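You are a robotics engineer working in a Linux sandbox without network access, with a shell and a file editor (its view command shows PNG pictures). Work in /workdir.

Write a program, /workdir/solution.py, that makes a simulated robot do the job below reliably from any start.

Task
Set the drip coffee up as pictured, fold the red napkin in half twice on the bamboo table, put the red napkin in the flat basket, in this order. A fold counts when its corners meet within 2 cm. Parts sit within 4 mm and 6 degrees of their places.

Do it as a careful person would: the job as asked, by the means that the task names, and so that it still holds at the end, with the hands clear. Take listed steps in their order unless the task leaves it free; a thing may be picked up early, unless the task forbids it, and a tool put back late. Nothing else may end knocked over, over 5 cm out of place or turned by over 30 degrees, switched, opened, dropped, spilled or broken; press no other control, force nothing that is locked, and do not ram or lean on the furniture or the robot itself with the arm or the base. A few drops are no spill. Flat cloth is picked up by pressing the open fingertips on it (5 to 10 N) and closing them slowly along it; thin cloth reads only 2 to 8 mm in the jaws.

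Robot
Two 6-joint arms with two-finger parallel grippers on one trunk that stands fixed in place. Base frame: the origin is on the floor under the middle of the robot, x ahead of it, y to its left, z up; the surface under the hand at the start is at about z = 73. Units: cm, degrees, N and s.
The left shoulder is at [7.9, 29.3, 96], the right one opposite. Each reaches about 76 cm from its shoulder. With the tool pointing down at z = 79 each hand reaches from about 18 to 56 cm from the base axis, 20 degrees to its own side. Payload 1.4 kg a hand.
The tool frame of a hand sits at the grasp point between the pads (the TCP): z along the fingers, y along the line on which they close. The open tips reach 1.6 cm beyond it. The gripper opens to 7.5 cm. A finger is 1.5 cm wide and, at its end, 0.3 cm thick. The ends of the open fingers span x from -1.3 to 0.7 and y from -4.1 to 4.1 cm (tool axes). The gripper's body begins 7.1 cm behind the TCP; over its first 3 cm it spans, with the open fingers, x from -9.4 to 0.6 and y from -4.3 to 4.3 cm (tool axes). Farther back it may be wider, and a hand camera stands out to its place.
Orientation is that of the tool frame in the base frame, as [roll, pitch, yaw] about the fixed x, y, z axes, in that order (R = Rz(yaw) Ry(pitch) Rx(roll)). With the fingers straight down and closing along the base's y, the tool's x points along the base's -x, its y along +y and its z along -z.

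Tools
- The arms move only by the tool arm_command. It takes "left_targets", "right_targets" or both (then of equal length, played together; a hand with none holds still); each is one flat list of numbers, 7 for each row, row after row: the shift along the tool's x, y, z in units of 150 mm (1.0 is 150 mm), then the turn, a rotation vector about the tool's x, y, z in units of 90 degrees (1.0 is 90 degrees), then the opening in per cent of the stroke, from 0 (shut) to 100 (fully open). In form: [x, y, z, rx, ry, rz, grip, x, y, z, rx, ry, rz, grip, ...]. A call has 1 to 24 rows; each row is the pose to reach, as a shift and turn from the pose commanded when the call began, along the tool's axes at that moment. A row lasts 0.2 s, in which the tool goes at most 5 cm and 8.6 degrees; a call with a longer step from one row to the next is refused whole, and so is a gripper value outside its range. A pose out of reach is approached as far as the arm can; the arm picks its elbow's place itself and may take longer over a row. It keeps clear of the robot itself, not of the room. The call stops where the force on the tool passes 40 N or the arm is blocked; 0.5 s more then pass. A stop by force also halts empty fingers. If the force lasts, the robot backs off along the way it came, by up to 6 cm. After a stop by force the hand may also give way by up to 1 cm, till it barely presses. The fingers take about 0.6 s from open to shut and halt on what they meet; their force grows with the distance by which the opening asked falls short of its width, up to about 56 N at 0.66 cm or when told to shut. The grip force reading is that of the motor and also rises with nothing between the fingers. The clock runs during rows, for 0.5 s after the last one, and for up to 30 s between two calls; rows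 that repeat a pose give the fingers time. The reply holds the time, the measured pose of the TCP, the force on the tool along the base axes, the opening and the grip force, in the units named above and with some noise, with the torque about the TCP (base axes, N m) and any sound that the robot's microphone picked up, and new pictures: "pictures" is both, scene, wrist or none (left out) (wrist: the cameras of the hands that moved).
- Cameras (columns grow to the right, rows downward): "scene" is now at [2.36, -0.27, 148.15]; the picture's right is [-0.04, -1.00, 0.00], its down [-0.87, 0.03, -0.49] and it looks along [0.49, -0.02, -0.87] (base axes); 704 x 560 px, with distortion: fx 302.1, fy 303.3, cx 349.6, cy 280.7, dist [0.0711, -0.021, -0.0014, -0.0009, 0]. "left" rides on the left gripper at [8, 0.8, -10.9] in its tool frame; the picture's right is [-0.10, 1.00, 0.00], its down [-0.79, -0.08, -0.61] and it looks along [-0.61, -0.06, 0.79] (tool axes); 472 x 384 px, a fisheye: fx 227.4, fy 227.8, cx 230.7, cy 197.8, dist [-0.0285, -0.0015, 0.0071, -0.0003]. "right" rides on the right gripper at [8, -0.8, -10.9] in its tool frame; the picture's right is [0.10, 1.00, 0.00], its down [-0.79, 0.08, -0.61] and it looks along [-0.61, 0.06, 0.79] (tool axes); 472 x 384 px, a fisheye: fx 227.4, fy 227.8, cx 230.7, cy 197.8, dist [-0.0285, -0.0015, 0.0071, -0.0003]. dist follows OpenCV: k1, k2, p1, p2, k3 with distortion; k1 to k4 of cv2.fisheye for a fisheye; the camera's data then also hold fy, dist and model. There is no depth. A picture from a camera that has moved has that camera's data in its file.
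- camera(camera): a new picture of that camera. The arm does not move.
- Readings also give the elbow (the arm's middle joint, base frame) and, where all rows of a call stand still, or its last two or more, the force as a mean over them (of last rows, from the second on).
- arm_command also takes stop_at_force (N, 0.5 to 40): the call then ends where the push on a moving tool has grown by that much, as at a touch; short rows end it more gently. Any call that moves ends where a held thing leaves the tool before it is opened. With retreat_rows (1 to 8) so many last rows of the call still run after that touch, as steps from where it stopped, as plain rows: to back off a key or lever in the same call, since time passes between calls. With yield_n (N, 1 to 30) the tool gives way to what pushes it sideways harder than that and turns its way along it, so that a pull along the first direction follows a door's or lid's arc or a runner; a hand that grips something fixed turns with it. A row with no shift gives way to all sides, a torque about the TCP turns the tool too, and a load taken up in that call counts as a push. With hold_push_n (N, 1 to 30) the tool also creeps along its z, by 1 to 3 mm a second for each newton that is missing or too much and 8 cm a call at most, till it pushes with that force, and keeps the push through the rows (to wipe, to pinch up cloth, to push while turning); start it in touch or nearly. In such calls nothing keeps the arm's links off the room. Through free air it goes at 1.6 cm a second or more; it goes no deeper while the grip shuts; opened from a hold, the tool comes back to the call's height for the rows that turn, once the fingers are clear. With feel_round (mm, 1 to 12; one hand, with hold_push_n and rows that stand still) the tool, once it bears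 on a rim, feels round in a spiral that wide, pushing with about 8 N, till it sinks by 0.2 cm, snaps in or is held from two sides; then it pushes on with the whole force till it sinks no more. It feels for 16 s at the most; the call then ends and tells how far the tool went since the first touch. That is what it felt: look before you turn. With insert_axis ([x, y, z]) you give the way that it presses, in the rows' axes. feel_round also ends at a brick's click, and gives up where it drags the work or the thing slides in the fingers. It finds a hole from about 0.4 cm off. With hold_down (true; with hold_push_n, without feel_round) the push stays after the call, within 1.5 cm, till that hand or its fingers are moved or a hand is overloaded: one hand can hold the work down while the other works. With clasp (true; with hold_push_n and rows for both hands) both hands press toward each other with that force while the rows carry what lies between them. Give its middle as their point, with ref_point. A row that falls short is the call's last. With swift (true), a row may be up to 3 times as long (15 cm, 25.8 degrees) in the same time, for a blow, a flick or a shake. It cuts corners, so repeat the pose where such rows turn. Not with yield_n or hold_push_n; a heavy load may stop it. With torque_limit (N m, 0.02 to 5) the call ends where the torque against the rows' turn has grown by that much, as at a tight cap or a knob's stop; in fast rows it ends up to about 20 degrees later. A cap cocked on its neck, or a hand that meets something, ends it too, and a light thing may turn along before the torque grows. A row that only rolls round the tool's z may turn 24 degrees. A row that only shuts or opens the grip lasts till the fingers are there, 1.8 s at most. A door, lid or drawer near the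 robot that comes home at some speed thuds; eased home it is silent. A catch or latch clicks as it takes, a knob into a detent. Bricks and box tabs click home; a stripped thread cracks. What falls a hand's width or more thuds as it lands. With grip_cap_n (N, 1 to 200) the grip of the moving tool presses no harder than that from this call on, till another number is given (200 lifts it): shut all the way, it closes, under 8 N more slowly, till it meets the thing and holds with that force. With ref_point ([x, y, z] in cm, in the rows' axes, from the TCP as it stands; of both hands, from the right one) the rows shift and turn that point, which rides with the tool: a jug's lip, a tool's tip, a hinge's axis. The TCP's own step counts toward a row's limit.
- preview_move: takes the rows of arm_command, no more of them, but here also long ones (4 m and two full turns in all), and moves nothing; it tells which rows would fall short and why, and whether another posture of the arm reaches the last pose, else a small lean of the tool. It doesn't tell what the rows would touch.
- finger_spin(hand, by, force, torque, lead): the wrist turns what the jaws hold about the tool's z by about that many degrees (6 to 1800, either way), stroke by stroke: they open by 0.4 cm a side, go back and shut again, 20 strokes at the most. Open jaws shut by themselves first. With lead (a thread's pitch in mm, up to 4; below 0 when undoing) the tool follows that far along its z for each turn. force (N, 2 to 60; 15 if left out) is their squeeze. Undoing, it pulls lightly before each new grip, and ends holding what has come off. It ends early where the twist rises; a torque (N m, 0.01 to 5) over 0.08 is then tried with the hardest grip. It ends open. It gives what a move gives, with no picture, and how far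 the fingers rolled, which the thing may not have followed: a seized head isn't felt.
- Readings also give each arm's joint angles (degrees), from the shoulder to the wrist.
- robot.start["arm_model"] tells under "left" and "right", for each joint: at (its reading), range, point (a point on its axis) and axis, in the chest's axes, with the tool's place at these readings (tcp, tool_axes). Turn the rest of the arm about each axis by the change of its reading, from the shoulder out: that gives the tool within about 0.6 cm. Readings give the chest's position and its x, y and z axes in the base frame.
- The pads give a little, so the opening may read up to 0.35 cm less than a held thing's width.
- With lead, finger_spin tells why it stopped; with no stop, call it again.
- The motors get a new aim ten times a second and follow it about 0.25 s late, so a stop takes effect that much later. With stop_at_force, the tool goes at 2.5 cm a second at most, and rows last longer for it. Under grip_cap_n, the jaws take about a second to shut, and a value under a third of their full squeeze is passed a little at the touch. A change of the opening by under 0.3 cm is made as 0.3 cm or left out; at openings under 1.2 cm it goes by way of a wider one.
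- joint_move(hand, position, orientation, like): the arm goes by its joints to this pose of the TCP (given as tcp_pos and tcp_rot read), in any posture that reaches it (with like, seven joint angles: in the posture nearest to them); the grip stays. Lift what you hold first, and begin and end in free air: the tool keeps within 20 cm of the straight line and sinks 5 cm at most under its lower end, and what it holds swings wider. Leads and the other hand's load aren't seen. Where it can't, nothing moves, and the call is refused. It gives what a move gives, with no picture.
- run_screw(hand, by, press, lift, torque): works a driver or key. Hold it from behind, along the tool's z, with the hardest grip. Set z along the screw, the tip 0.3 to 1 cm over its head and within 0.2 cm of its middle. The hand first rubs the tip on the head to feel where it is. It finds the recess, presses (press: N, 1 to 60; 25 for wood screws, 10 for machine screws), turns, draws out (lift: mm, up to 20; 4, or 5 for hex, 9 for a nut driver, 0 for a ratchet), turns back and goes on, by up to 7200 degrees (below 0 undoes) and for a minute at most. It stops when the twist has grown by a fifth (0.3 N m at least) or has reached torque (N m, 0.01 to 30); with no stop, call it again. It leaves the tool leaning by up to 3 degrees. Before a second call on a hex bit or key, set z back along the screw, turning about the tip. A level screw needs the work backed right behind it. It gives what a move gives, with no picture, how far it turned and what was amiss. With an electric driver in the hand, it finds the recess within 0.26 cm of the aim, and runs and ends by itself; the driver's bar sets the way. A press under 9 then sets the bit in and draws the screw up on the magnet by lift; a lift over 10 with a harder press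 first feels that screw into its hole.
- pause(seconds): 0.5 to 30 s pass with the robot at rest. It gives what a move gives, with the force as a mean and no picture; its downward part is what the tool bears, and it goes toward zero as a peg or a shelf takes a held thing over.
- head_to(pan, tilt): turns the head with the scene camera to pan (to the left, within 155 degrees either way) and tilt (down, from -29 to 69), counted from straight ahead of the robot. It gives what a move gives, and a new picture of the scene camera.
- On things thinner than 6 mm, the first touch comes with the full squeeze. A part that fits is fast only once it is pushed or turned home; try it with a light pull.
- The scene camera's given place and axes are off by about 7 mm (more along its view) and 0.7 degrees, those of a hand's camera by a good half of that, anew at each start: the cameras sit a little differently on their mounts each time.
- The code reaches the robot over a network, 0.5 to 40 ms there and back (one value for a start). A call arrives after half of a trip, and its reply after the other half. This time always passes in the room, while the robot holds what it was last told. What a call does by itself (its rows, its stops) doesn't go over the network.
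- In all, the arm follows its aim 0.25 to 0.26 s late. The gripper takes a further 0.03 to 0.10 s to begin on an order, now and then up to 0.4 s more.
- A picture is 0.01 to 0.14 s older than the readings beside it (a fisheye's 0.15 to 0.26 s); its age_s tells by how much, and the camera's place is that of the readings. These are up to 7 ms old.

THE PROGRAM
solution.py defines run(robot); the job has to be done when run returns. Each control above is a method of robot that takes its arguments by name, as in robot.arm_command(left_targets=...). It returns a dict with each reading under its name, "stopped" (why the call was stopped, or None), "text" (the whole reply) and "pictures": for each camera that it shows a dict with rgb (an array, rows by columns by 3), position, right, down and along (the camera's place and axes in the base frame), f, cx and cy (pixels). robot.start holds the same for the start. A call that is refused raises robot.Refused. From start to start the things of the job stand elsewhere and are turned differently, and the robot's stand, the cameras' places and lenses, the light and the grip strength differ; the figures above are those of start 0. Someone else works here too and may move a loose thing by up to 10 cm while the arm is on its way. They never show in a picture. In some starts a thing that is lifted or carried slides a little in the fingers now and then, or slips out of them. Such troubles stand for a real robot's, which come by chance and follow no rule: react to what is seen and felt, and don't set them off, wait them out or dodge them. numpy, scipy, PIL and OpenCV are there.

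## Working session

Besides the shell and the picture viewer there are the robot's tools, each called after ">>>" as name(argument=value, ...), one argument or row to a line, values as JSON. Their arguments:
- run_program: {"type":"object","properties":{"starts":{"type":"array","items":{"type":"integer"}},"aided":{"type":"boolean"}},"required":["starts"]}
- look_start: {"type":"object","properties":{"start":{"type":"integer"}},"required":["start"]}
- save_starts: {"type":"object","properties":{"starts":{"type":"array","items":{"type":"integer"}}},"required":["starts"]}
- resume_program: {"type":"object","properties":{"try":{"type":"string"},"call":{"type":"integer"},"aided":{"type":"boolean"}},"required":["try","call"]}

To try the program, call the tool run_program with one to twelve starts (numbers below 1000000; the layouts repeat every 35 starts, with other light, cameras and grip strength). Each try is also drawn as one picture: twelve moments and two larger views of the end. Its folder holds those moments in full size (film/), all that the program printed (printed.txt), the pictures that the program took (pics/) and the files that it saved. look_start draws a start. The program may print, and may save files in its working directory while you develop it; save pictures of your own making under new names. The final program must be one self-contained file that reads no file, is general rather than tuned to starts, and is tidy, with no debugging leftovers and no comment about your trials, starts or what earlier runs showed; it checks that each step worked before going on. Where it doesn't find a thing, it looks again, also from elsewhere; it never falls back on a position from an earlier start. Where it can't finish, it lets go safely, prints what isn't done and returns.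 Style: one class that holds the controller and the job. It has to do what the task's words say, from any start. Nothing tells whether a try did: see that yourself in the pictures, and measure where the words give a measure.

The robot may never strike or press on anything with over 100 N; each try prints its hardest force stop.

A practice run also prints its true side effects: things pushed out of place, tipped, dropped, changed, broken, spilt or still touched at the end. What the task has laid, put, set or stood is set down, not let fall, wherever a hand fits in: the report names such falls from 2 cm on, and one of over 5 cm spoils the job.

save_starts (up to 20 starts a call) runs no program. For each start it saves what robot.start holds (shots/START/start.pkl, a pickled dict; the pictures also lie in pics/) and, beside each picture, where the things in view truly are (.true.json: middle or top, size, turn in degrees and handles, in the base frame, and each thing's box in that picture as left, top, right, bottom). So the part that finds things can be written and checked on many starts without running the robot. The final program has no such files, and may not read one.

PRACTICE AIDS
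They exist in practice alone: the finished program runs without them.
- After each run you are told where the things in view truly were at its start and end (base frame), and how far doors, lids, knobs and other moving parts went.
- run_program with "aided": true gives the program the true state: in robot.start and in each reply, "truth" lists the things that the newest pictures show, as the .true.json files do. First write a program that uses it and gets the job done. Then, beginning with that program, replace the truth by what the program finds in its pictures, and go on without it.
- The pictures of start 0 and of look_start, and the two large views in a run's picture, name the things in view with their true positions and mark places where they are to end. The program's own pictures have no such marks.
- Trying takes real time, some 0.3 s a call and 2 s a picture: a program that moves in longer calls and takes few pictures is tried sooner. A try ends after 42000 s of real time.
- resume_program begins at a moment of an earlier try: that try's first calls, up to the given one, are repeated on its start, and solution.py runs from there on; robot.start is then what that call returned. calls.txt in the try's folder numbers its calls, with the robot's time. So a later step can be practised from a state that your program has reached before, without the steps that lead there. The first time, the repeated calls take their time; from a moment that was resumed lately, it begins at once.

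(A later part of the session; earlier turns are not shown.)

```bash
cd /workdir && cat src/50_class.py && cat tmp/o.py tmp/o2.py tmp/rp.py tmp/f26.py tmp/ed.py
```

```text
# ---------------------------------------------------------------- the controller and the job

# The filter's blocks of six numbers, each with its mean and standard deviation at the start. A joint's
# error is an offset, a sag under its load, a lag behind its last motion, and a play that any move renews.
ARM_ERRORS = {'offset': ([0] * 6, [1.5, 1.5, 1.5, 2, 2, 3]),
              'sag': ([0, 0.03, 0.1, 0.8, 0.8, 0], [0, 0.12, 0.25, 0.7, 0.7, 0.2]),
              'lag': ([0.12, 0.03, 0.03, 0, 0.05, 0.05], [0.06, 0.05, 0.06, 0.06, 0.07, 0.05]),
              'play': ([0] * 6, [0.07, 0.08, 0.1, 0.2, 0.25, 0.15]),
              'mount': ([0] * 6, [0.25, 0.25, 0.45, 0.4, 0.4, 0.4])}
BLOCKS = {'scene': ([0] * 6, [0.7, 0.7, 1.0, 0.7, 0.7, 0.7]), 'glance': ([0] * 6, [0.08] * 6),
          **{(hand, kind): prior for hand in SIDE for kind, prior in ARM_ERRORS.items()},
          **{name: ([0] * 6, [0] * 6) for name in (*RINGS, 'napkin')}}
SLOT = {key: slice(6 * i, 6 * i + 6) for i, key in enumerate(BLOCKS)}
# The share of a thing's edges that a picture has to show for it to count as seen.
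SEEN = {'server': 0.47, 'phin': 0.5, 'lid': 0.55, 'tea': 0.5, 'press': 0.5, 'pot': 0.45, 'tumbler': 0.4,
        'basket': 0.45, 'napkin': 0.55}
# The score that a search's find has to reach.
FOUND = {'server': 0.5, 'phin': 0.35, 'lid': 0.45, 'tea': 0.18, 'press': 0.38, 'pot': 0.25, 'tumbler': 0.24,
         'basket': 0.38}


class Job:
    """A step that can't be done raises RuntimeError; the job then lets go, looks again and tries anew."""

    def __init__(self, robot):
        self.robot, self.reading = robot, robot.start
        self.x = np.concatenate([mean for mean, _ in BLOCKS.values()]).astype(float)
        self.spread = np.diag(np.concatenate([sigma for _, sigma in BLOCKS.values()]) ** 2)
        self.anchor, self.holder, self.fixtures, self.missed = {}, {}, {'table': shift(z=TABLE)}, set(FOUND)
        self.aim = {hand: self.read(hand) for hand in SIDE}
        self.gap = {hand: self.reading[hand + '_finger_gap'] for hand in SIDE}
        self.q = {hand: joints(hand, self.read(hand)) for hand in SIDE}
        self.loads = {hand: joint_loads(hand, self.q[hand]) for hand in SIDE}
        self.sense = {hand: np.zeros(6) for hand in SIDE}
        self.mount = {hand: invert(self.read(hand)) @ camera_pose(robot.start['pictures'][hand]) for hand in SIDE}
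        self.pictures, self.placed, self.adrift, self.tilts = {}, [], set(), {}
        self.cloth = self.corners = self.edge = self.origin = None
        self.yaw = 0.0

    # ------------------------------------------------------------ the belief

    def read(self, hand):
        roll, pitch, yaw = self.reading[hand + '_tcp_rot']
        return shift(*self.reading[hand + '_tcp_pos']) @ turn(2, yaw) @ turn(1, pitch) @ turn(0, roll)

    def joint_errors(self, hand, x, loads):
        offset, sag, lag, play = (x[SLOT[hand, kind]] for kind in ('offset', 'sag', 'lag', 'play'))
        return offset + sag * loads - lag * self.sense[hand] + play

    def tool(self, hand, x=None):
        """Where the hand truly is."""
        x = self.x if x is None else x
        return links(hand, self.q[hand] + self.joint_errors(hand, x, self.loads[hand]))[-1]

    def tools(self):
        return {hand: self.tool(hand) for hand in SIDE}

    def reading_for(self, hand, pose):
        """What the hand reads when it truly is at pose."""
        q = joints(hand, pose)
        q -= self.joint_errors(hand, self.x, joint_loads(hand, q))
        return links(hand, np.clip(q, JOINT_LOW + 1, JOINT_HIGH - 1))[-1]

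    def eye(self, camera, x=None):
        x = self.x if x is None else x
        if camera == 'scene':
            return self.pictures['scene']['pose'] @ twist(x[SLOT['scene']] + x[SLOT['glance']])
        return self.tool(camera, x) @ self.mount[camera] @ twist(x[SLOT[camera, 'mount']])

    def pose(self, name, x=None):
        x = self.x if x is None else x
        local = self.anchor[name] @ twist(x[SLOT[name]])
        return self.tool(self.holder[name], x) @ local if self.holder.get(name) else local

    def poses(self):
        return {**self.fixtures, **{name: self.pose(name) for name in self.anchor}}

    def columns(self, *owners):
        """The filter's entries that belong to these things, hands or cameras."""
        owners += ('glance',) * ('scene' in owners) + tuple(self.holder.get(owner) for owner in owners)
        return [i for key, slot in SLOT.items() if (key if isinstance(key, str) else key[0]) in owners
                for i in range(slot.start, slot.stop)]

    def learn(self, miss, *owners):
        """Updates the filter with the knowledge that miss(x) is a standard normal error."""
        prior = self.x
        for _ in range(3):
            value, slope = derive(miss, self.x, self.columns(*owners))
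            gain = np.linalg.solve(slope @ self.spread @ slope.T + np.eye(len(value)), slope @ self.spread).T
            before, self.x = self.x, prior - gain @ (value - slope @ (self.x - prior))
            if abs(self.x - before).max() < 0.3:
                break
        rest = np.eye(len(prior)) - gain @ slope
        self.spread = rest @ self.spread @ rest.T + gain @ gain.T

    def forget(self, key, kept, sigma):
        """Keeps only a share of what is known of a block, and adds new doubt."""
        slot, kept = SLOT[key], np.broadcast_to(kept, 6)
        self.x[slot] *= kept
        self.spread[slot] *= kept[:, None]
        self.spread[:, slot] *= kept
        self.spread[slot, slot] += np.diag(np.square(sigma))

    def put(self, name, pose, sigma):
        self.anchor[name], self.holder[name] = pose, None
        self.forget(name, 0, sigma)

    def loosen(self, name, slide, angle):
        """Allows for a thing's having moved: over its support, or between the pads."""
        if self.holder[name]:
            lever = invert(self.anchor[name]) @ shift(*PAD)
            slope = derive(lambda v: untwist(lever @ twist(v) @ invert(lever)), np.zeros(6), range(6))[1]
            slope *= [slide, 0.005, slide, angle / 10, angle, angle / 10]
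            self.spread[SLOT[name], SLOT[name]] += slope @ slope.T
        elif self.pose(name)[2, 3] > TABLE + 0.6:
            self.forget(name, 1, [slide / 2, slide / 2, slide / 2, angle, angle, 0])
        else:
            self.forget(name, 1, [slide, slide, 0, 0, 0, angle])

    def hand_over(self, name, holder):
        """Lets a thing ride with a hand from now on, or with none."""
        def local(x):
            return (invert(self.tool(holder, x)) if holder else np.eye(4)) @ self.pose(name, x)

        anchor, change = local(self.x), np.eye(len(self.x))
        change[SLOT[name]] = derive(lambda x: untwist(invert(anchor) @ local(x)), self.x, self.columns(name, holder))[1]
        self.spread = change @ self.spread @ change.T
        self.x[SLOT[name]] = 0
        self.anchor[name], self.holder[name] = anchor, holder

    def note(self, reply):
        self.reading = reply
        for hand in SIDE:
            q = joints(hand, self.read(hand))
            moved, self.q[hand] = q - self.q[hand], q
            if abs(moved).max() > 0.12:
                self.loads[hand] = joint_loads(hand, q)
                self.sense[hand] = np.clip(self.sense[hand] + moved / 0.2, -1, 1)
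                kept = np.exp(-abs(moved) / 1.0 - 0.1)
                self.forget((hand, 'play'), kept, np.sqrt(1 - kept ** 2) * ARM_ERRORS['play'][1])
                self.forget((hand, 'offset'), 1, np.full(6, 0.015 * np.sqrt(abs(moved).max())))
                for name in (name for name, holder in self.holder.items() if holder == hand):
                    self.loosen(name, 0.02 + 0.003 * abs(moved).max(), 0.2 + 0.03 * abs(moved).max())

    # ------------------------------------------------------------ looking

    def develop(self, camera, picture):
        picture = self.pictures[camera] = dict(picture, planes=colour_planes(picture['rgb']))
        if camera == 'scene':
            picture.update(pose=camera_pose(picture), clear=np.ones(picture['planes'].shape[:2], np.float32))
            self.forget('glance', 0, BLOCKS['glance'][1])
        else:
            tool = invert(self.eye(camera)) @ self.tool(camera)
            picture['clear'] = hand_mask(picture, tool, self.reading[camera + '_finger_gap'])
        picture['tint'] = table_tint(picture)
        return picture

    def register(self, picture, relative, edges_at, enough, *owners):
        """Fits edges whose pose in the camera's frame is relative(x), and learns from them if enough are found."""
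        guess = relative(self.x)
        slope = derive(lambda x: untwist(invert(guess) @ relative(x)), self.x, self.columns(*owners))[1]
        spread = slope @ self.spread @ slope.T
        pose, share, evidence = fit_edges(picture, guess, spread, edges_at)
        if enough - 0.15 < share < enough + 0.15:
            freer = fit_edges(picture, guess, 5 * spread, edges_at)
            if freer[1] > share + 0.25:
                pose, share, evidence = freer
        if share >= enough:
            self.learn(lambda x: evidence[0] @ untwist(invert(pose) @ relative(x)) - evidence[1], *owners)
        return share >= enough

    def see_fingers(self, hand, picture):
        """Learns from the fingers' outline how the camera sits on the hand."""
        picture = dict(picture, planes=colour_planes(picture['rgb']), clear=np.ones(picture['rgb'].shape[:2], 'f4'))
        edges = finger_edges(self.reading[hand + '_finger_gap'])
        return self.register(picture, lambda x: invert(self.mount[hand] @ twist(x[SLOT[hand, 'mount']])),
                             lambda _: edges, 0.6, hand)

    def see(self, camera, name):
        """Looks for a thing in a camera's last picture: True if seen, False if it isn't there, None if unsure."""
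        picture, eye, poses = self.pictures[camera], self.eye(camera), self.poses()

        def edges_at(pose):
            edges = unhidden_edges(name, {**poses, name: eye @ pose}, eye[:3, 3])
            if len(edges) == 0:
                return edges
            return edges[sample(picture['clear'], project(picture, carry(pose, edges[:, :3]))) > 0.9]

        def relative(x):
            return invert(self.eye(camera, x)) @ self.pose(name, x)

        guess = relative(self.x)
        shown, whole = len(edges_at(guess)), len(thing_edges(name, invert(guess)[:3, 3]))
        if shown < max(10, 0.3 * whole):
            return None
        if self.register(picture, relative, edges_at, SEEN[name], camera, name):
            return True
        if name in self.placed or self.sunk(name) or shown < 0.6 * whole and not self.holder[name]:
            return None
        spread = self.spread.copy()
        self.loosen(name, 0.8, 6)
        if self.register(picture, relative, edges_at, SEEN[name] + 0.1, camera, name):
            return True
        self.spread = spread
        return False

    def observe(self, camera, picture):
        """Updates the belief from a picture."""
        self.develop(camera, picture)
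        for name in SEEN:
            seen = self.see(camera, name) if name in self.anchor else None
            if seen is not None:
                self.missed = self.missed - {name} if seen else self.missed | {name}

    def search(self, camera, strictness=1.0):
        """Searches the table in a camera's last picture for the missed things; tells whether all are found."""
        for name in FOUND:
            if name not in self.missed or self.holder.get(name):
                continue
            others = {other: self.pose(other) for other in self.anchor.keys() - self.missed - set(self.placed)}
            for score, pose in find_on_table(self.pictures[camera], self.eye(camera), name):
                middle = np.append(carry(pose, [0, 0, 0.6]), 1.0)
                if score > FOUND[name] * strictness and middle[0] > (self.edge or 0) - 3 and all(
                        distance(middle, *other) > 0 for other in others.items() if other[0] in FOUND):
                    self.put(name, pose, [1, 1, 0.02, 0.1, 0.1, 3])
                    if self.see(camera, name) or strictness == 1:
                        self.missed.discard(name)
                        break
            for part in self.placed if name == 'server' else []:
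                self.put(part, seat(part, self.poses()), [0.5, 0.5, 0.1, 1.5, 1.5, 0])
        return not self.missed & {name for name in FOUND if not self.holder.get(name)}

    def survey(self):
        """Parks the hands and finds what is not where it was: with the scene camera, then with a hand's."""
        for pan, tilt, aside in ((-6, 58, 0), (-14, 62, 5), (4, 54, 8)):
            for hand in sorted(SIDE, key=lambda hand: self.read(hand)[0, 3]):
                self.park(hand, aside)
            self.note(self.robot.head_to(pan=pan, tilt=tilt))
            self.observe('scene', self.reading['pictures']['scene'])
            if self.search('scene'):
                return
        for x, y in [] if self.load('right') else itertools.product((28, 42), (-35, -18, 0)):
            self.travel('right', tool_pose([x, y, 96], heading(outward('right', [x, y]))), look=True)
            if self.search('right', 0.7):
                return
        raise RuntimeError('not found: ' + ', '.join(sorted(self.missed)))

    # ------------------------------------------------------------ moving

    def play(self, rows, look=False, **options):
        """Sends rows of (commanded pose, opening in cm) for one or both hands; tells whether all of them ran."""
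        count = len(next(iter(rows.values())))
        for first in range(0, count, 24):
            targets = {}
            for hand, line in rows.items():
                back = invert(self.aim[hand])
                targets[hand + '_targets'] = [
                    float(value) for pose, gap in line[first:first + 24]
                    for value in (*untwist(back @ pose) / np.repeat([15, 90], 3), np.clip(100 * gap / STROKE, 0, 100))]
            last = first + 24 >= count
            self.note(self.robot.arm_command(pictures='wrist' if look and last else 'none', **targets, **options))
            cut = self.reading['stopped'] or 'out of reach' in self.reading['text']
            for hand, line in rows.items():
                self.aim[hand], self.gap[hand] = line[first:first + 24][-1]
                if cut or 'hold_push_n' in options:
                    self.aim[hand] = self.read(hand)
                    self.adrift.add(hand)
            for name, holder in self.holder.items():
                if holder and self.gap[holder] == 0 and not self.holds(holder, GRIPS[name][0]):
                    self.hand_over(name, None)
                    self.put(name, shift(*self.pose(name)[:2, 3], TABLE), [2, 2, 0.02, 0.1, 0.1, 3])
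                    self.missed.add(name)
                    raise RuntimeError(f'the {name} slipped out of the fingers')
            if cut:
                return False
        for hand in rows if look else []:
            self.observe(hand, self.reading['pictures'][hand])
        return True

    def settle(self, hand):
        """Makes the commanded pose known again after a call that left it unknown. For free air only."""
        if hand in self.adrift:
            self.aim[hand] = self.read(hand)
            with contextlib.suppress(self.robot.Refused):
                self.note(self.robot.joint_move(hand=hand, position=self.reading[hand + '_tcp_pos'],
                                                orientation=self.reading[hand + '_tcp_rot'],
                                                like=self.reading[hand + '_joint angles']))
                self.adrift.discard(hand)

    def glide(self, ways, gap=None, speed=3.0, look=False, rest=0, **options):
        """Moves hands together through commanded poses, easing into and out of each."""
        rows = {hand: [] for hand in ways}
        for leg in range(len(next(iter(ways.values())))):
            ends = {hand: ([self.aim[hand]] + way)[leg:leg + 2] for hand, way in ways.items()}
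            if all(abs(a - b).max() < 1e-3 for a, b in ends.values()):
                continue
            cruise = max(steps_between(a, b, speed, 2.7 * speed) for a, b in ends.values())
            pace = np.minimum(1, (np.minimum(np.arange(cruise + 2), np.arange(cruise + 2)[::-1]) + 1) / 3)
            pace = pace if cruise > 1 else np.ones(1)
            for hand, (a, b) in ends.items():
                rows[hand] += [blend(a, b, share) for share in np.cumsum(pace) / pace.sum()]
        for hand, line in rows.items():
            line += [ways[hand][-1]] * max(rest, 2 * look, len(line) == 0)
        return self.play({hand: [(pose, self.gap[hand] if gap is None else gap) for pose in line]
                          for hand, line in rows.items()}, look, **options)

    def go(self, hand, *poses, **options):
        """Moves a hand through true poses."""
        return self.glide({hand: [self.reading_for(hand, pose) for pose in poses]}, **options)

    def nudge(self, hand, pose, wiggle=0.0, **options):
        """Corrects a hand by what it lacks of a true pose nearby, so that friction is made up for.

        The command never lies more than a light push under the hand. A wiggle circles round it on the way.
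        """
        wanted = self.reading_for(hand, pose)
        lead = untwist(invert(wanted) @ self.aim[hand] @ invert(self.tool(hand)) @ pose)
        lead *= np.repeat([min(1, 1.0 / (norm(lead[:3]) + 1e-9)), min(1, 1.0 / (norm(lead[3:]) + 1e-9))], 3)
        aim = wanted @ twist(lead)
        aim[2, 3] = max(aim[2, 3], self.read(hand)[2, 3] - 1.1)
        if wiggle:
            phases = np.linspace(0, np.pi, 22)
            way = [shift(*wiggle * np.sin(a) ** 0.5 * turn(2, np.degrees(6 * a))[:2, 0]) @ aim for a in phases[:-1]]
            return self.play({hand: [(pose, self.gap[hand]) for pose in way + [aim] * 3]}, **options)
        return self.glide({hand: [aim]}, **{'speed': 0.7, **options})

    def load(self, hand):
        for name, holder in self.holder.items():
            if holder == hand:
                return name, invert(self.tool(hand)) @ self.pose(name)
        return None

    def travel(self, hand, goal, spared=(), **options):
        """Takes a hand to a true pose, over whatever stands between."""
        gap = max(self.reading[hand + '_finger_gap'], options.get('gap') or 0)
        way, _ = plan_route(hand, self.tools(), goal, gap, self.poses(), spared, self.load(hand))
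        if hand in self.adrift or options.get('gap', STROKE) < gap - 0.1:
            self.go(hand, way.pop(0))
            self.settle(hand)
        if not self.go(hand, *way, **options):
            raise RuntimeError('the arm did not get to where it was sent')

    def park(self, hand, aside=0):
        """Takes a hand out of the scene camera's way; what it holds stays upright."""
        goal = tool_pose([22 - aside / 2, -(41 + aside) * SIDE[hand], 100], -20 * SIDE[hand])
        if self.load(hand):
            lean = np.degrees(np.arccos(-self.tool(hand)[2, 2]))
            goal = tool_pose([28, -(50 + aside) * SIDE[hand], 93], -40 * SIDE[hand], lean)
        if norm((self.tool(hand) - goal)[:3, 3]) > 3.5:
            self.travel(hand, goal)

    def fingers(self, hand, gap, rows=3, **options):
        line = [(self.aim[hand], value) for value in np.linspace(self.reading[hand + '_finger_gap'], gap, rows + 1)[1:]]
        return self.play({hand: line + line[-1:] * 2}, **options)
# o.py RUN: napkin offsets per phase, from out.txt alone
import re,glob,sys,numpy as np
from numpy.linalg import norm
np.set_printoptions(precision=1,suppress=True,linewidth=200)
def parse(d):
    R=[];pend=[];last=''
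    for l in open(d+'/out.txt'):
        if l.startswith('    NAP'):
            v=[float(x) for x in re.findall(r'-?\d+\.?\d*(?:e-?\d+)?',l[7:])];cam=l.split()[2]
            e=dict(i=int(v[0]),cam=cam,C=np.reshape(v[1:13],(4,3)),open=v[13] if len(v)>13 else 1,where='survey',last=last);R.append(e)
            if cam!='s': pend.append(e)
        elif l[0]=='#':
            w=l.split()[3]
            for e in pend: e['where']=w;e['t']=l.split()[1]
            pend=[];last=next((n for n in('first_fold','second_fold','swivel','draw_into_basket') if n in w),last)
    return R
def phases(R):
    S=[]
    for e in R:
        w=e['where'];tag=None
        if e['open']>.9: continue
        if e['cam']=='s': tag={'first_fold':'F1','second_fold':'F2','swivel':'SW','draw_into_basket':'END'}.get(e['last'])
        elif 'second_fold' in w: tag='opn'+e['cam'] if w.endswith('open_toward') else 'pre' if w.endswith('smooth>touch') else 'pin'+e['cam'] if w.endswith('pinch>rise') else None
        elif 'basket' in w: tag='cap' if w.endswith('pinch>rise') else 'cal' if w.endswith('basket>lead') else None
        if not tag: continue
        if S and S[-1][0]==tag: S.pop()
        S.append((tag,e))
    return S
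def rot(a): c,s=np.cos(np.radians(a)),np.sin(np.radians(a));return np.array([[c,-s,0],[s,c,0],[0,0,1]])
def hd(v): return np.degrees(np.arctan2(v[1],v[0]))
def show(d,tags=()):
    o=open(d+'/out.txt').read();print(d.split('start')[-1],[l[3:40] for l in o.split('\n') if l[:2]=='>>'][:8]);a=0;out=[]
    for tag,e in phases(parse(d)):
        C=e['C'];one=norm(C[0]-C[1])>20
        if one: a=hd(C[3]-C[2])
        b=a if one or tag in('F2','pre','opnl','opnr') else a+85 if tag in('SW','cap') else 90
        if tag in('SW','cap'): b=90
        D=(C-C[3])@rot(b);f=lambda v:'%4.1f,%4.1f,%4.1f'%tuple(v);out.append((tag,one,D))
        if tags and tag not in tags: continue
        if one: print('   %-4s#%d a%3.0f 0-3 %s | 1-2 %s'%(tag,e['i'],a,f(D[0]),f(D[1]-D[2])))
        else: print('   %-4s#%d c0 %s | c1 %s | c2 %s MAX %.1f xy %.1f mid %.1f'%(tag,e['i'],f(D[0]),f(D[1]),f(D[2]),norm(C[:,None]-C,axis=2).max(),norm(C[:,None,:2]-C[:,:2],axis=2).max(),norm(C-C.mean(0),axis=1).max()))
    return out
if __name__=='__main__':
    for d in sorted(glob.glob('/workdir/runs/'+sys.argv[1]+'*')): show(d,sys.argv[2:])
from o import *
rows=[]
for run in sys.argv[1:]:
  for d in sorted(glob.glob('/workdir/runs/'+run+'_*')):
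    R=parse(d);L=open(d+'/out.txt').read().split('\n')
    G={}
    for l in L:
        if l[:1]=='#' and 'pinch>rise l' in l and 'second_fold' in l: G[l.split()[1]]=[float(x) for x in l.split('gap')[1].split()[:2]]
    P=phases(R);F=[e for t,e in P if t=='F2' and norm(e['C'][0]-e['C'][1])<20];n=0
    idx=[k for k,e in enumerate(R) if e['cam']=='l' and 'second_fold' in e['where'] and e['where'].endswith('pinch>rise')]
    for k in idx:
        e=R[k];b=R[k-2];C=b['C'];Rm=rot(hd(C[3]-C[2]));s=(C[1]-C[2])@Rm;g=G.get(e['t'],[0,0]);h=(e['C'][1]-e['C'][2])@Rm
        out=''
        if k==idx[-1] and F:
            D=(F[0]['C']-F[0]['C'][3])@Rm;Q=F[0]['C'];out='-> c0 %s c1 %s c2 %s MAX %.1f'%(D[0,:2],D[1],D[2],norm(Q[:,None]-Q,axis=2).max())
        print(d[-13:-10],d[-4:],n,'s %4.1f v %4.1f z %.1f %.1f | gap %.2f %2.0f %.3f | z %.1f %.1f du %4.1f'%(s[0],s[1],C[1,2],C[2,2],*g,g[0]+.002*g[1],e['C'][1,2],e['C'][2,2],h[0]),out);n+=1
import pickle,cv2,numpy as np,sys,glob,copy
sys.path.insert(0,'/workdir/tmp')
import core as c
from core import *
from mont import mont
from shapefit import drawfit,NM
np.set_printoptions(precision=2,suppress=True,linewidth=170)
def load(run):
    L=[];f=open(glob.glob('/workdir/runs/'+run+'/log.pkl')[0],'rb')
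    while True:
        try: L.append(pickle.load(f))
        except Exception: break
    return L
def pic(e): return dict(e['pic'],rgb=cv2.imdecode(e['png'],1))
def job(e):
    j=Job.__new__(Job);j.__dict__.update(copy.deepcopy(e['state']));j.pictures={};return j
def show(j,cam,sc=2,names=None):
    p=j.pictures[cam];P={n:j.pose(n) for n in j.anchor}
    return drawfit(p,p['rgb'],j.eye(cam),P,sc,names)
def crop(j,cam,name,im,sc,half=110,z=3):
    u=project(j.pictures[cam],carry(invert(j.eye(cam))@j.pose(name),[0,0,z]))
    x,y=int(u[0]*sc),int(u[1]*sc);h=int(half*sc)
    im=cv2.copyMakeBorder(im,h,h,h,h,0);return im[max(y,0):max(y,0)+2*h,max(x,0):max(x,0)+2*h]
if __name__=='__main__':
    L=load(sys.argv[1]);name=sys.argv[2];ims=[];sc=float(sys.argv[3]);half=int(sys.argv[4])
    for a in sys.argv[5:]:
        raw=a.endswith('r');e=L[int(a.rstrip('r'))];j=job(e);j.observe(e['cam'],pic(e))
        im=show(j,e['cam'],sc,['basket'] if raw else None)
        if raw: im=cv2.resize(pic(e)['rgb'][...,::-1],None,fx=sc,fy=sc,interpolation=cv2.INTER_CUBIC)
        if name!='all': im=crop(j,e['cam'],name,im,sc,half)
        im=np.ascontiguousarray(im);cv2.putText(im,a,(5,20),0,.7,(0,255,255),2);ims.append(im)
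    cv2.imwrite('/workdir/tmp/a.png',mont(ims,max(1,min(len(ims),1400//ims[0].shape[1]))))
# f26.py run_start idx...: pictures
from seq import *
ims=[]
for k in sys.argv[1:]:
    r,ii=k.split(':');L=load(r.replace('_','_start'))
    for i in ii.split(','):
        e=[e for e in L if e['i']==int(i)][0];im=pic(e)['rgb'][...,::-1].copy();im=cv2.resize(im,(472,384));cv2.putText(im,'%s:%d %s'%(r[4:],e['i'],e['where'][-14:]),(3,14),0,.5,(0,255,255),2);ims.append(im)
cv2.imwrite('a.png',mont(ims,3))
import os
def sub(f,a,b,n=1):
    f=os.path.join('/workdir',f);s=open(f).read();assert a in s,(f,a);assert n==0 or s.count(a)==n,(f,a,s.count(a));open(f,'w').write(s.replace(a,b))
```

```bash
cd /workdir/tmp && python3 o2.py 046 047 048 049 051 052 | cut -c1-170; python3 f26.py 046_985:44,45,46 047_1016:40,41,42 047_1038:43,44,45
```

```text
046 1001 0 s  1.0 v  0.1 z 0.3 0.1 | gap 0.22 24 0.268 | z 3.0 2.9 du -0.0 -> c0 [0.5 0.2] c1 [0.1 0.5 0.1] c2 [-0.9 -0.2  0.3] MAX 1.6
046 1003 0 s  1.2 v  0.4 z 0.5 0.1 | gap 0.18 47 0.274 | z 3.5 1.5 du -0.3 -> c0 [0.3 1.3] c1 [-0.1  1.5  0.3] c2 [-0.5  0.4  0.4] MAX 1.6
046 1004 0 s  1.3 v  1.1 z 0.6 0.1 | gap 0.18 37 0.254 | z 3.4 1.0 du  0.8 -> c0 [0.5 1.3] c1 [1.  1.2 0.5] c2 [-10.4  -8.8   0.7] MAX 15.2
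/04 t981 0 s  0.9 v  0.3 z 0.3 0.5 | gap 0.20 57 0.315 | z 2.7 2.6 du -0.0 -> c0 [0.2 1.4] c1 [3.7 0.9 0.2] c2 [3.6 0.2 0.2] MAX 3.8
/04 t982 0 s  0.3 v  1.7 z 0.1 0.1 | gap 0.23 57 0.344 | z 2.5 0.2 du  2.3 -> c0 [-1.1 -1.4] c1 [ 1.8 -2.3  1.9] c2 [ 0.7 -4.7  1.7] MAX 5.0
/04 t985 0 s -0.3 v  0.2 z 1.7 0.4 | gap 0.84 50 0.939 | z 3.3 2.4 du -0.7 -> c0 [-0.   1.5] c1 [1.2 0.9 1.4] c2 [-1.6 -0.2  0.7] MAX 3.1
/04 t986 0 s  1.3 v  0.7 z 0.1 0.1 | gap 0.21 53 0.316 | z 3.3 3.0 du -0.0 -> c0 [0.4 0.8] c1 [0.1 0.8 0.3] c2 [-0.9  0.5  0.5] MAX 1.4
/04 t987 0 s  0.8 v -0.2 z 0.2 0.1 | gap 0.24 26 0.293 | z 3.5 2.9 du -0.1 -> c0 [0.4 0.4] c1 [1.9 0.3 0.3] c2 [1.4 1.  0.2] MAX 1.9
/04 t989 0 s  0.4 v -0.2 z 0.3 0.1 | gap 0.22 58 0.337 | z 3.9 3.0 du  0.0 -> c0 [0.1 0.5] c1 [0.2 1.1 0.6] c2 [-1.1  1.4  0.7] MAX 1.9
/04 t992 0 s  1.5 v  0.6 z 0.1 0.1 | gap 0.22 19 0.259 | z 4.3 3.5 du -0.2 -> c0 [-0.8  3.3] c1 [-1.5  2.9  0.4] c2 [-3.2  2.   0.6] MAX 3.8
/04 t996 0 s  1.5 v  0.5 z 0.1 0.1 | gap 0.18 48 0.276 | z 1.2 1.2 du -0.0 -> c0 [-0.   1.1] c1 [0.2 1.1 1.2] c2 [-9.1 -4.7  0.7] MAX 11.0
/04 t997 0 s  0.4 v -0.5 z 0.4 0.1 | gap 0.22 60 0.340 | z 3.3 1.1 du -0.3 -> c0 [0.  0.5] c1 [ 2.9 -0.7  0.5] c2 [ 2.5 -0.9  1.4] MAX 3.2
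047 1016 0 s -0.1 v -0.9 z 0.3 0.1 | gap 0.76 46 0.853 | z 2.1 0.9 du  1.2 
047 1016 1 s -0.2 v -0.5 z 1.0 0.3 | gap 0.23 57 0.345 | z 3.1 2.7 du -0.0 -> c0 [-0.5  1.4] c1 [-0.1 -1.1  0.1] c2 [-0.2  0.4  0.7] MAX 2.5
047 1020 0 s  0.8 v -0.3 z 0.2 0.1 | gap 0.15 54 0.258 | z 2.4 2.4 du -0.0 -> c0 [ 0.4 -0.2] c1 [ 0.  -0.7  0.4] c2 [-1.1 -0.8  0.7] MAX 1.7
047 1021 0 s  0.2 v -0.3 z 0.5 0.1 | gap 0.24 38 0.315 | z 4.5 2.7 du -0.1 -> c0 [-0.   1.1] c1 [ 0.3 -0.5  0.5] c2 [-2.4  0.4  0.5] MAX 2.8
047 1022 0 s -0.1 v -0.5 z 0.3 0.1 | gap 0.25 39 0.329 | z 4.4 1.8 du -0.3 
047 1024 0 s -0.4 v -0.7 z 0.3 0.1 | gap 0.80 41 0.881 | z 2.2 2.3 du -0.6 
047 1024 1 s -0.2 v -0.5 z 1.1 0.3 | gap 0.23 37 0.304 | z 2.4 2.0 du -0.0 -> c0 [-0.6  1.5] c1 [0.5 0.5 0. ] c2 [-0.8  1.   0.7] MAX 1.6
047 1031 0 s  0.2 v  0.1 z 0.6 0.1 | gap 0.28 23 0.326 | z 1.2 1.3 du -0.1 -> c0 [-0.3  1.2] c1 [ 1.2 -0.7  1.4] c2 [ 0.4 -0.4  0.9] MAX 2.8
047 1032 0 s -0.1 v -0.8 z 0.3 0.1 | gap 0.24 23 0.286 | z 2.2 2.0 du  0.1 -> c0 [-0.8  1. ] c1 [ 0.7 -1.3  0.9] c2 [-0.5 -0.4  0.8] MAX 2.9
047 1038 0 s -0.4 v -0.5 z 0.3 0.1 | gap 0.70 40 0.780 | z 2.2 2.3 du -0.5 
047 1038 1 s -0.5 v -0.6 z 1.1 0.3 | gap 0.29 18 0.325 | z 1.9 2.6 du -0.1 -> c0 [-1.6  2.9] c1 [-1.2  2.3  0.9] c2 [-3.4  1.8  0.4] MAX 3.8
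047 1039 0 s  0.7 v -0.2 z 0.3 0.1 | gap 0.80 34 0.867 | z 2.9 1.9 du -0.2 
047 1039 1 s  0.3 v -0.2 z 0.6 0.6 | gap 0.73 24 0.777 | z 2.1 1.1 du -0.5 
047 1039 2 s  0.0 v  0.0 z 0.9 0.8 | gap 0.28 51 0.382 | z 2.2 0.8 du -0.1 
047 1040 0 s  0.7 v -0.6 z 0.3 0.1 | gap 0.21 52 0.313 | z 2.6 1.3 du -0.1 -> c0 [ 0.5 -0.3] c1 [ 0.2 -0.5  0.1] c2 [-1.2  0.4  1.1] MAX 2.1
047 1042 0 s  0.1 v -0.2 z 0.4 0.1 | gap 0.21 50 0.311 | z 2.0 1.3 du -0.1 
048 1051 0 s  1.2 v -0.8 z 0.2 0.1 | gap 0.18 40 0.259 | z 2.9 2.1 du -0.0 -> c0 [ 0.7 -1.2] c1 [ 0.7 -1.   0.1] c2 [0.6 0.3 0. ] MAX 1.5
048 1053 0 s  0.7 v -1.1 z 0.2 0.1 | gap 0.22 58 0.336 | z 1.9 2.0 du  0.0 -> c0 [ 0.3 -0.2] c1 [-1.1  0.3  1.3] c2 [-1.5  1.3  0.6] MAX 2.3
048 1058 0 s  0.8 v -0.5 z 0.2 0.1 | gap 0.23 45 0.321 | z 2.4 2.4 du -0.0 
048 1060 0 s  0.4 v -0.6 z 0.3 0.1 | gap 0.25 33 0.316 | z 1.9 1.9 du -0.1 -> c0 [0.2 0.3] c1 [0.2 0.2 0.8] c2 [0.2 0.4 0.8] MAX 0.9
048 1061 0 s  2.8 v  0.6 z 0.2 0.1 | gap 0.18 42 0.263 | z 2.9 2.0 du -0.1 -> c0 [ 2.1 -3.3] c1 [-0.2  1.2  0. ] c2 [-2.1  1.3  0.2] MAX 6.3
048 1063 0 s  0.9 v -0.2 z 0.3 0.4 | gap 0.21 33 0.277 | z 4.2 4.3 du  0.1 -> c0 [ 0.6 -0.1] c1 [0.3 0.  0.1] c2 [-0.7  1.1  0.1] MAX 1.8
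048 1070 0 s -0.9 v -3.1 z 0.3 0.3 | gap 0.20 39 0.277 | z 3.0 3.0 du -2.9 -> c0 [-0.5 -0.7] c1 [ 2.4 -1.5  0.7] c2 [0.  1.2 0.1] MAX 3.7
048 1076 0 s  1.4 v -0.5 z 0.2 0.1 | gap 0.26 20 0.300 | z 2.9 1.6 du -0.0 
048 1076 1 s  0.7 v  0.0 z 1.4 0.1 | gap 0.24 25 0.290 | z 4.4 1.8 du -0.2 -> c0 [ 0.8 -0.6] c1 [ 2.2 -1.2  0.1] c2 [ 1.5 -0.6  1.2] MAX 2.5
048 1078 0 s  0.7 v -0.7 z 0.3 0.1 | gap 1.05 28 1.106 | z 2.9 1.3 du  1.4 
048 1078 1 s  0.1 v -0.3 z 0.9 0.9 | gap 0.28 32 0.344 | z 2.5 2.7 du -0.1 -> c0 [0.2 0.1] c1 [-0.1  0.4  1.5] c2 [-0.7  1.1  0.6] MAX 1.6
048 1083 0 s  0.8 v -0.6 z 0.3 0.1 | gap 0.84 44 0.927 | z 1.8 2.2 du -0.6 
048 1083 1 s  0.3 v -0.2 z 0.9 0.8 | gap 0.85 54 0.958 | z 2.7 2.4 du -0.3 
048 1083 2 s  0.1 v -0.2 z 0.8 0.8 | gap 0.34 21 0.382 | z 1.9 2.2 du  0.0 -> c0 [ 0.3 -0.3] c1 [-0.4  0.4  1.2] c2 [-0.8  0.9  0.7] MAX 1.7
/04 t846 0 s  1.3 v  0.4 z 0.2 0.1 | gap 0.22 27 0.275 | z 3.1 2.9 du  0.1 -> c0 [ 1.1 -0.3] c1 [-1.1  0.5  0.3] c2 [-2.   0.2  0.4] MAX 3.1
/04 t864 0 s -0.3 v -1.1 z 0.3 0.1 | gap 0.19 51 0.292 | z 2.4 2.4 du -0.0 -> c0 [-0.5  1.4] c1 [ 1.2 -0.7  0.1] c2 [-0.   0.4  0.8] MAX 2.7
049 1085 0 s  1.0 v -0.1 z 0.2 0.1 | gap 0.17 34 0.238 | z 2.3 1.9 du -0.2 -> c0 [0.2 0.5] c1 [-2.  -0.4  0.9] c2 [-11.1 -10.4   1.5] MAX 15.7
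049 1087 0 s  0.6 v  0.4 z 0.2 0.1 | gap 0.84 35 0.910 | z 5.7 4.5 du -0.9 
049 1087 1 s  0.7 v  0.4 z 0.1 0.1 | gap 0.84 30 0.901 | z 5.8 4.9 du -0.4 
049 1087 2 s  0.6 v  0.5 z 0.3 0.1 | gap 0.23 35 0.300 | z 5.8 5.4 du -0.0 -> c0 [0.1 1.1] c1 [0.8 1.8 0.4] c2 [0.9 0.7 0.3] MAX 2.0
049 1090 0 s  0.2 v -1.3 z 0.3 0.1 | gap 0.29  9 0.308 | z 1.2 1.4 du -0.0 -> c0 [-0.1  0.2] c1 [ 0.4 -0.2  1.2] c2 [-0.2  0.9  0.6] MAX 1.3
049 1092 0 s  0.8 v -0.2 z 0.2 0.1 | gap 0.17 61 0.291 | z 3.0 2.9 du  0.0 -> c0 [ 0.8 -0.3] c1 [ 2.4 -1.7  0. ] c2 [ 2.2 -1.4  0.2] MAX 3.0
049 1094 0 s -0.4 v -1.0 z 0.3 0.1 | gap 0.20 58 0.316 | z 2.4 1.3 du -0.1 -> c0 [-1.   1.3] c1 [ 0.6 -0.   0.8] c2 [-1.3  2.   0.4] MAX 2.8
049 1097 0 s  0.9 v -0.4 z 0.2 0.1 | gap 0.22 58 0.336 | z 1.6 1.6 du -0.0 -> c0 [ 1.  -0.2] c1 [ 1.5 -0.4  1. ] c2 [1.1 0.7 0.8] MAX 1.8
049 1101 0 s  1.2 v  0.6 z 0.2 0.1 | gap 0.19 51 0.292 | z 2.4 2.2 du -0.0 -> c0 [0.5 0.6] c1 [ 0.8 -0.   0.6] c2 [-0.1 -0.7  0.6] MAX 1.6
049 1105 0 s  1.6 v -0.2 z 0.2 0.1 | gap 0.21 60 0.329 | z 3.0 2.9 du -0.0 -> c0 [ 0.7 -0.5] c1 [0.3 0.5 0.5] c2 [0.7 0.1 0.4] MAX 1.2
049 1108 0 s  1.6 v  0.7 z 0.1 0.1 | gap 0.15 57 0.263 | z 2.6 2.3 du  0.1 
049 1113 0 s  2.0 v  0.2 z 0.2 0.1 | gap 0.16 31 0.222 | z 2.7 1.3 du  1.1 -> c0 [ 1.2 -0.9] c1 [-0.5 -0.1  0.6] c2 [-9.7 -9.8  1.5] MAX 14.2
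049 1116 0 s  1.0 v  1.1 z 0.1 0.1 | gap 0.21 18 0.245 | z 3.2 1.2 du -0.2 -> c0 [-0.   2.2] c1 [2.2 1.2 0. ] c2 [-0.7  2.2  0.5] MAX 3.2
049 1118 0 s  0.8 v  0.2 z 0.1 0.1 | gap 0.19 54 0.298 | z 2.6 2.9 du  0.1 -> c0 [0.5 0.1] c1 [ 2.6 -0.6  0. ] c2 [ 2.2 -1.2  0.1] MAX 2.7
051 1156 0 s  1.3 v -0.4 z 0.2 0.1 | gap 0.15 58 0.266 | z 2.6 2.4 du  0.1 -> c0 [ 1.1 -1. ] c1 [ 2.5 -0.3  0. ] c2 [ 1.8 -0.4  0.3] MAX 2.5
051 1157 0 s  1.1 v -1.0 z 0.2 0.1 | gap 0.18 57 0.294 | z 1.7 2.0 du -0.7 -> c0 [0.6 0.6] c1 [-0.6  2.7  0. ] c2 [-1.1  1.5  0.4] MAX 2.8
051 1158 0 s  1.2 v  0.4 z 0.3 0.1 | gap 0.16 58 0.275 | z 1.5 1.6 du -0.0 -> c0 [-0.1  1.4] c1 [1.3 0.7 1. ] c2 [-1.1  2.4  0.3] MAX 3.0
051 1159 0 s  0.5 v -0.3 z 0.4 0.1 | gap 0.22 60 0.339 | z 4.2 2.6 du -0.1 -> c0 [0.9 0.4] c1 [1.7 0.5 0.3] c2 [0.5 0.2 0.7] MAX 1.8
051 1160 0 s  1.0 v -0.9 z 0.2 0.1 | gap 0.22 54 0.328 | z 1.9 2.2 du  0.1 -> c0 [ 0.9 -1.2] c1 [0.9 0.1 0.7] c2 [0.3 1.7 0. ] MAX 2.9
051 1162 0 s  0.5 v -0.1 z 0.6 0.1 | gap 0.24 60 0.360 | z 4.1 1.5 du -0.3 -> c0 [0.6 0.2] c1 [2.1 1.2 0.4] c2 [0.9 1.2 1.3] MAX 2.4
051 1164 0 s  1.5 v  0.5 z 1.0 0.1 | gap 0.22 40 0.299 | z 3.0 1.1 du -0.1 -> c0 [ 0.7 -0.5] c1 [4.1 1.8 0.1] c2 [1.3 1.  1.2] MAX 4.5
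051 1166 0 s  1.7 v  0.5 z 0.5 0.1 | gap 0.19 55 0.300 | z 3.4 2.9 du  0.0 -> c0 [ 1.3 -0.3] c1 [1.8 1.1 0.3] c2 [ 2.3 -0.5  1. ] MAX 2.5
051 1168 0 s  1.5 v  0.3 z 0.1 0.1 | gap 0.17 55 0.279 | z 3.1 2.1 du -0.0 -> c0 [ 0.4 -0.3] c1 [1.  1.4 0. ] c2 [-0.2  2.3  0.1] MAX 2.6
051 1172 0 s  1.2 v  0.3 z 0.1 0.1 | gap 0.20 60 0.320 | z 2.6 2.0 du -0.0 -> c0 [0.2 1. ] c1 [1.1 1.9 0. ] c2 [0.1 1.2 0.4] MAX 2.2
051 1181 0 s  2.0 v  0.0 z 0.2 0.1 | gap 0.22 50 0.321 | z 3.1 2.6 du  0.0 -> c0 [ 0.9 -1.1] c1 [0.1 0.4 0.3] c2 [0.4 0.2 0.3] MAX 1.8
051 1185 0 s  1.0 v -0.1 z 0.2 0.1 | gap 0.20 52 0.303 | z 2.2 2.2 du  0.1 -> c0 [ 0.8 -0.7] c1 [1.3 0.1 0. ] c2 [ 1.8 -1.   0. ] MAX 2.1
052 1190 0 s  1.4 v  0.4 z 0.2 0.1 | gap 0.25  6 0.262 | z 3.4 2.9 du  0.0 -> c0 [1.  0.2] c1 [ 0.9 -0.6  0.6] c2 [ 0.7 -1.6  1.3] MAX 2.2
052 1192 0 s  2.1 v  0.6 z 0.2 0.1 | gap 0.23 35 0.300 | z 3.2 2.5 du -0.1 -> c0 [ 1.5 -0.5] c1 [1.4 0.2 0.5] c2 [ 2.3 -1.4  0.2] MAX 2.7
052 1196 0 s  0.7 v -0.7 z 0.2 0.1 | gap 0.33 10 0.349 | z 2.1 2.5 du  0.1 -> c0 [ 0.3 -0.1] c1 [-0.  -1.   1.3] c2 [-0.6 -0.3  0.7] MAX 1.7
052 1198 0 s  0.2 v -0.4 z 0.2 0.1 | gap 0.26 44 0.348 | z 2.2 2.6 du -0.0 -> c0 [0.1 0.6] c1 [ 0.6 -0.8  1.1] c2 [-0.5 -0.5  1.1] MAX 1.8
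052 1200 0 s  0.6 v -0.1 z 0.3 0.1 | gap 0.84 33 0.905 | z 3.7 2.3 du -0.5 
052 1200 1 s  0.3 v  0.5 z 0.5 0.6 | gap 0.80 31 0.862 | z 4.1 2.6 du -0.6 
052 1200 2 s  0.1 v  0.5 z 0.7 0.7 | gap 0.99 32 1.053 | z 3.0 2.7 du -0.7 
052 1200 3 s  0.1 v  0.5 z 0.8 0.8 | gap 0.27 33 0.336 | z 6.2 4.3 du -0.6 
052 1200 4 s  0.4 v  1.0 z 1.5 1.0 | gap 1.06 30 1.121 | z 4.1 2.6 du -0.1 
052 1200 5 s -0.1 v  0.8 z 0.9 0.8 | gap 0.99 32 1.054 | z 3.2 2.2 du -0.3 
052 1200 6 s -0.2 v  0.6 z 0.6 0.4 | gap 0.95 32 1.015 | z 2.9 2.3 du -0.0 
052 1200 7 s -0.0 v  0.3 z -0.4 -0.3 | gap 0.27 34 0.339 | z 3.3 2.1 du -0.2 
052 1202 0 s  0.5 v -0.5 z 0.3 0.1 | gap 0.65 46 0.741 | z 1.8 2.4 du -0.3 
052 1202 1 s -0.0 v -0.1 z 0.7 0.7 | gap 0.27 12 0.294 | z 2.6 2.3 du -0.1 -> c0 [-0.   0.7] c1 [-0.3 -0.7  1.3] c2 [-0.7 -0.2  0.8] MAX 1.9
052 1204 0 s  0.8 v -0.6 z 0.3 0.1 | gap 0.24 38 0.316 | z 3.7 1.4 du -0.3 -> c0 [ 0.8 -0.7] c1 [ 1.6 -2.5  0.9] c2 [ 0.7 -0.6  0.9] MAX 3.1
052 1206 0 s  2.2 v  0.7 z 0.2 0.1 | gap 0.21 51 0.312 | z 2.1 2.2 du -0.0 -> c0 [ 1.  -0.8] c1 [-0.5  0.6  0.6] c2 [-0.3 -0.1  0.7] MAX 2.1
052 1209 0 s  1.0 v -0.4 z 0.2 0.2 | gap 0.20 53 0.306 | z 2.1 1.8 du  0.1 
052 1209 1 s -0.9 v -0.5 z 1.8 1.6 | gap 0.20 53 0.305 | z 4.5 4.0 du -0.1 -> c0 [ 0.7 -0.1] c1 [ 0.9 -0.1  0.8] c2 [0.2 0.2 0.3] MAX 1.2
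052 1212 0 s  1.0 v  0.3 z 0.1 0.1 | gap 0.20 24 0.248 | z 3.5 1.6 du -0.2 
052 1212 1 s  0.0 v  0.2 z 1.3 0.7 | gap 0.22 58 0.337 | z 3.9 3.3 du  0.0 -> c0 [0.5 0.7] c1 [1.6 0.3 0.1] c2 [0.9 0.2 0.2] MAX 1.6
052 1215 0 s  0.8 v  0.5 z 0.1 0.1 | gap 0.24 57 0.354 | z 1.0 1.2 du  0.1 -> c0 [0.3 0.6] c1 [-1.  -0.   1.9] c2 [-1.4 -0.8  1.1] MAX 2.5
052 1218 0 s  1.3 v -0.0 z 0.2 0.1 | gap 0.18 31 0.242 | z 3.2 2.9 du -0.1 
052 1218 1 s  0.7 v  0.5 z 0.4 0.8 | gap 0.21 31 0.272 | z 4.6 3.4 du -0.0 -> c0 [1.1 0.3] c1 [-0.3 -1.7  2.8] c2 [-3.7  1.1  2. ] MAX 5.3
```

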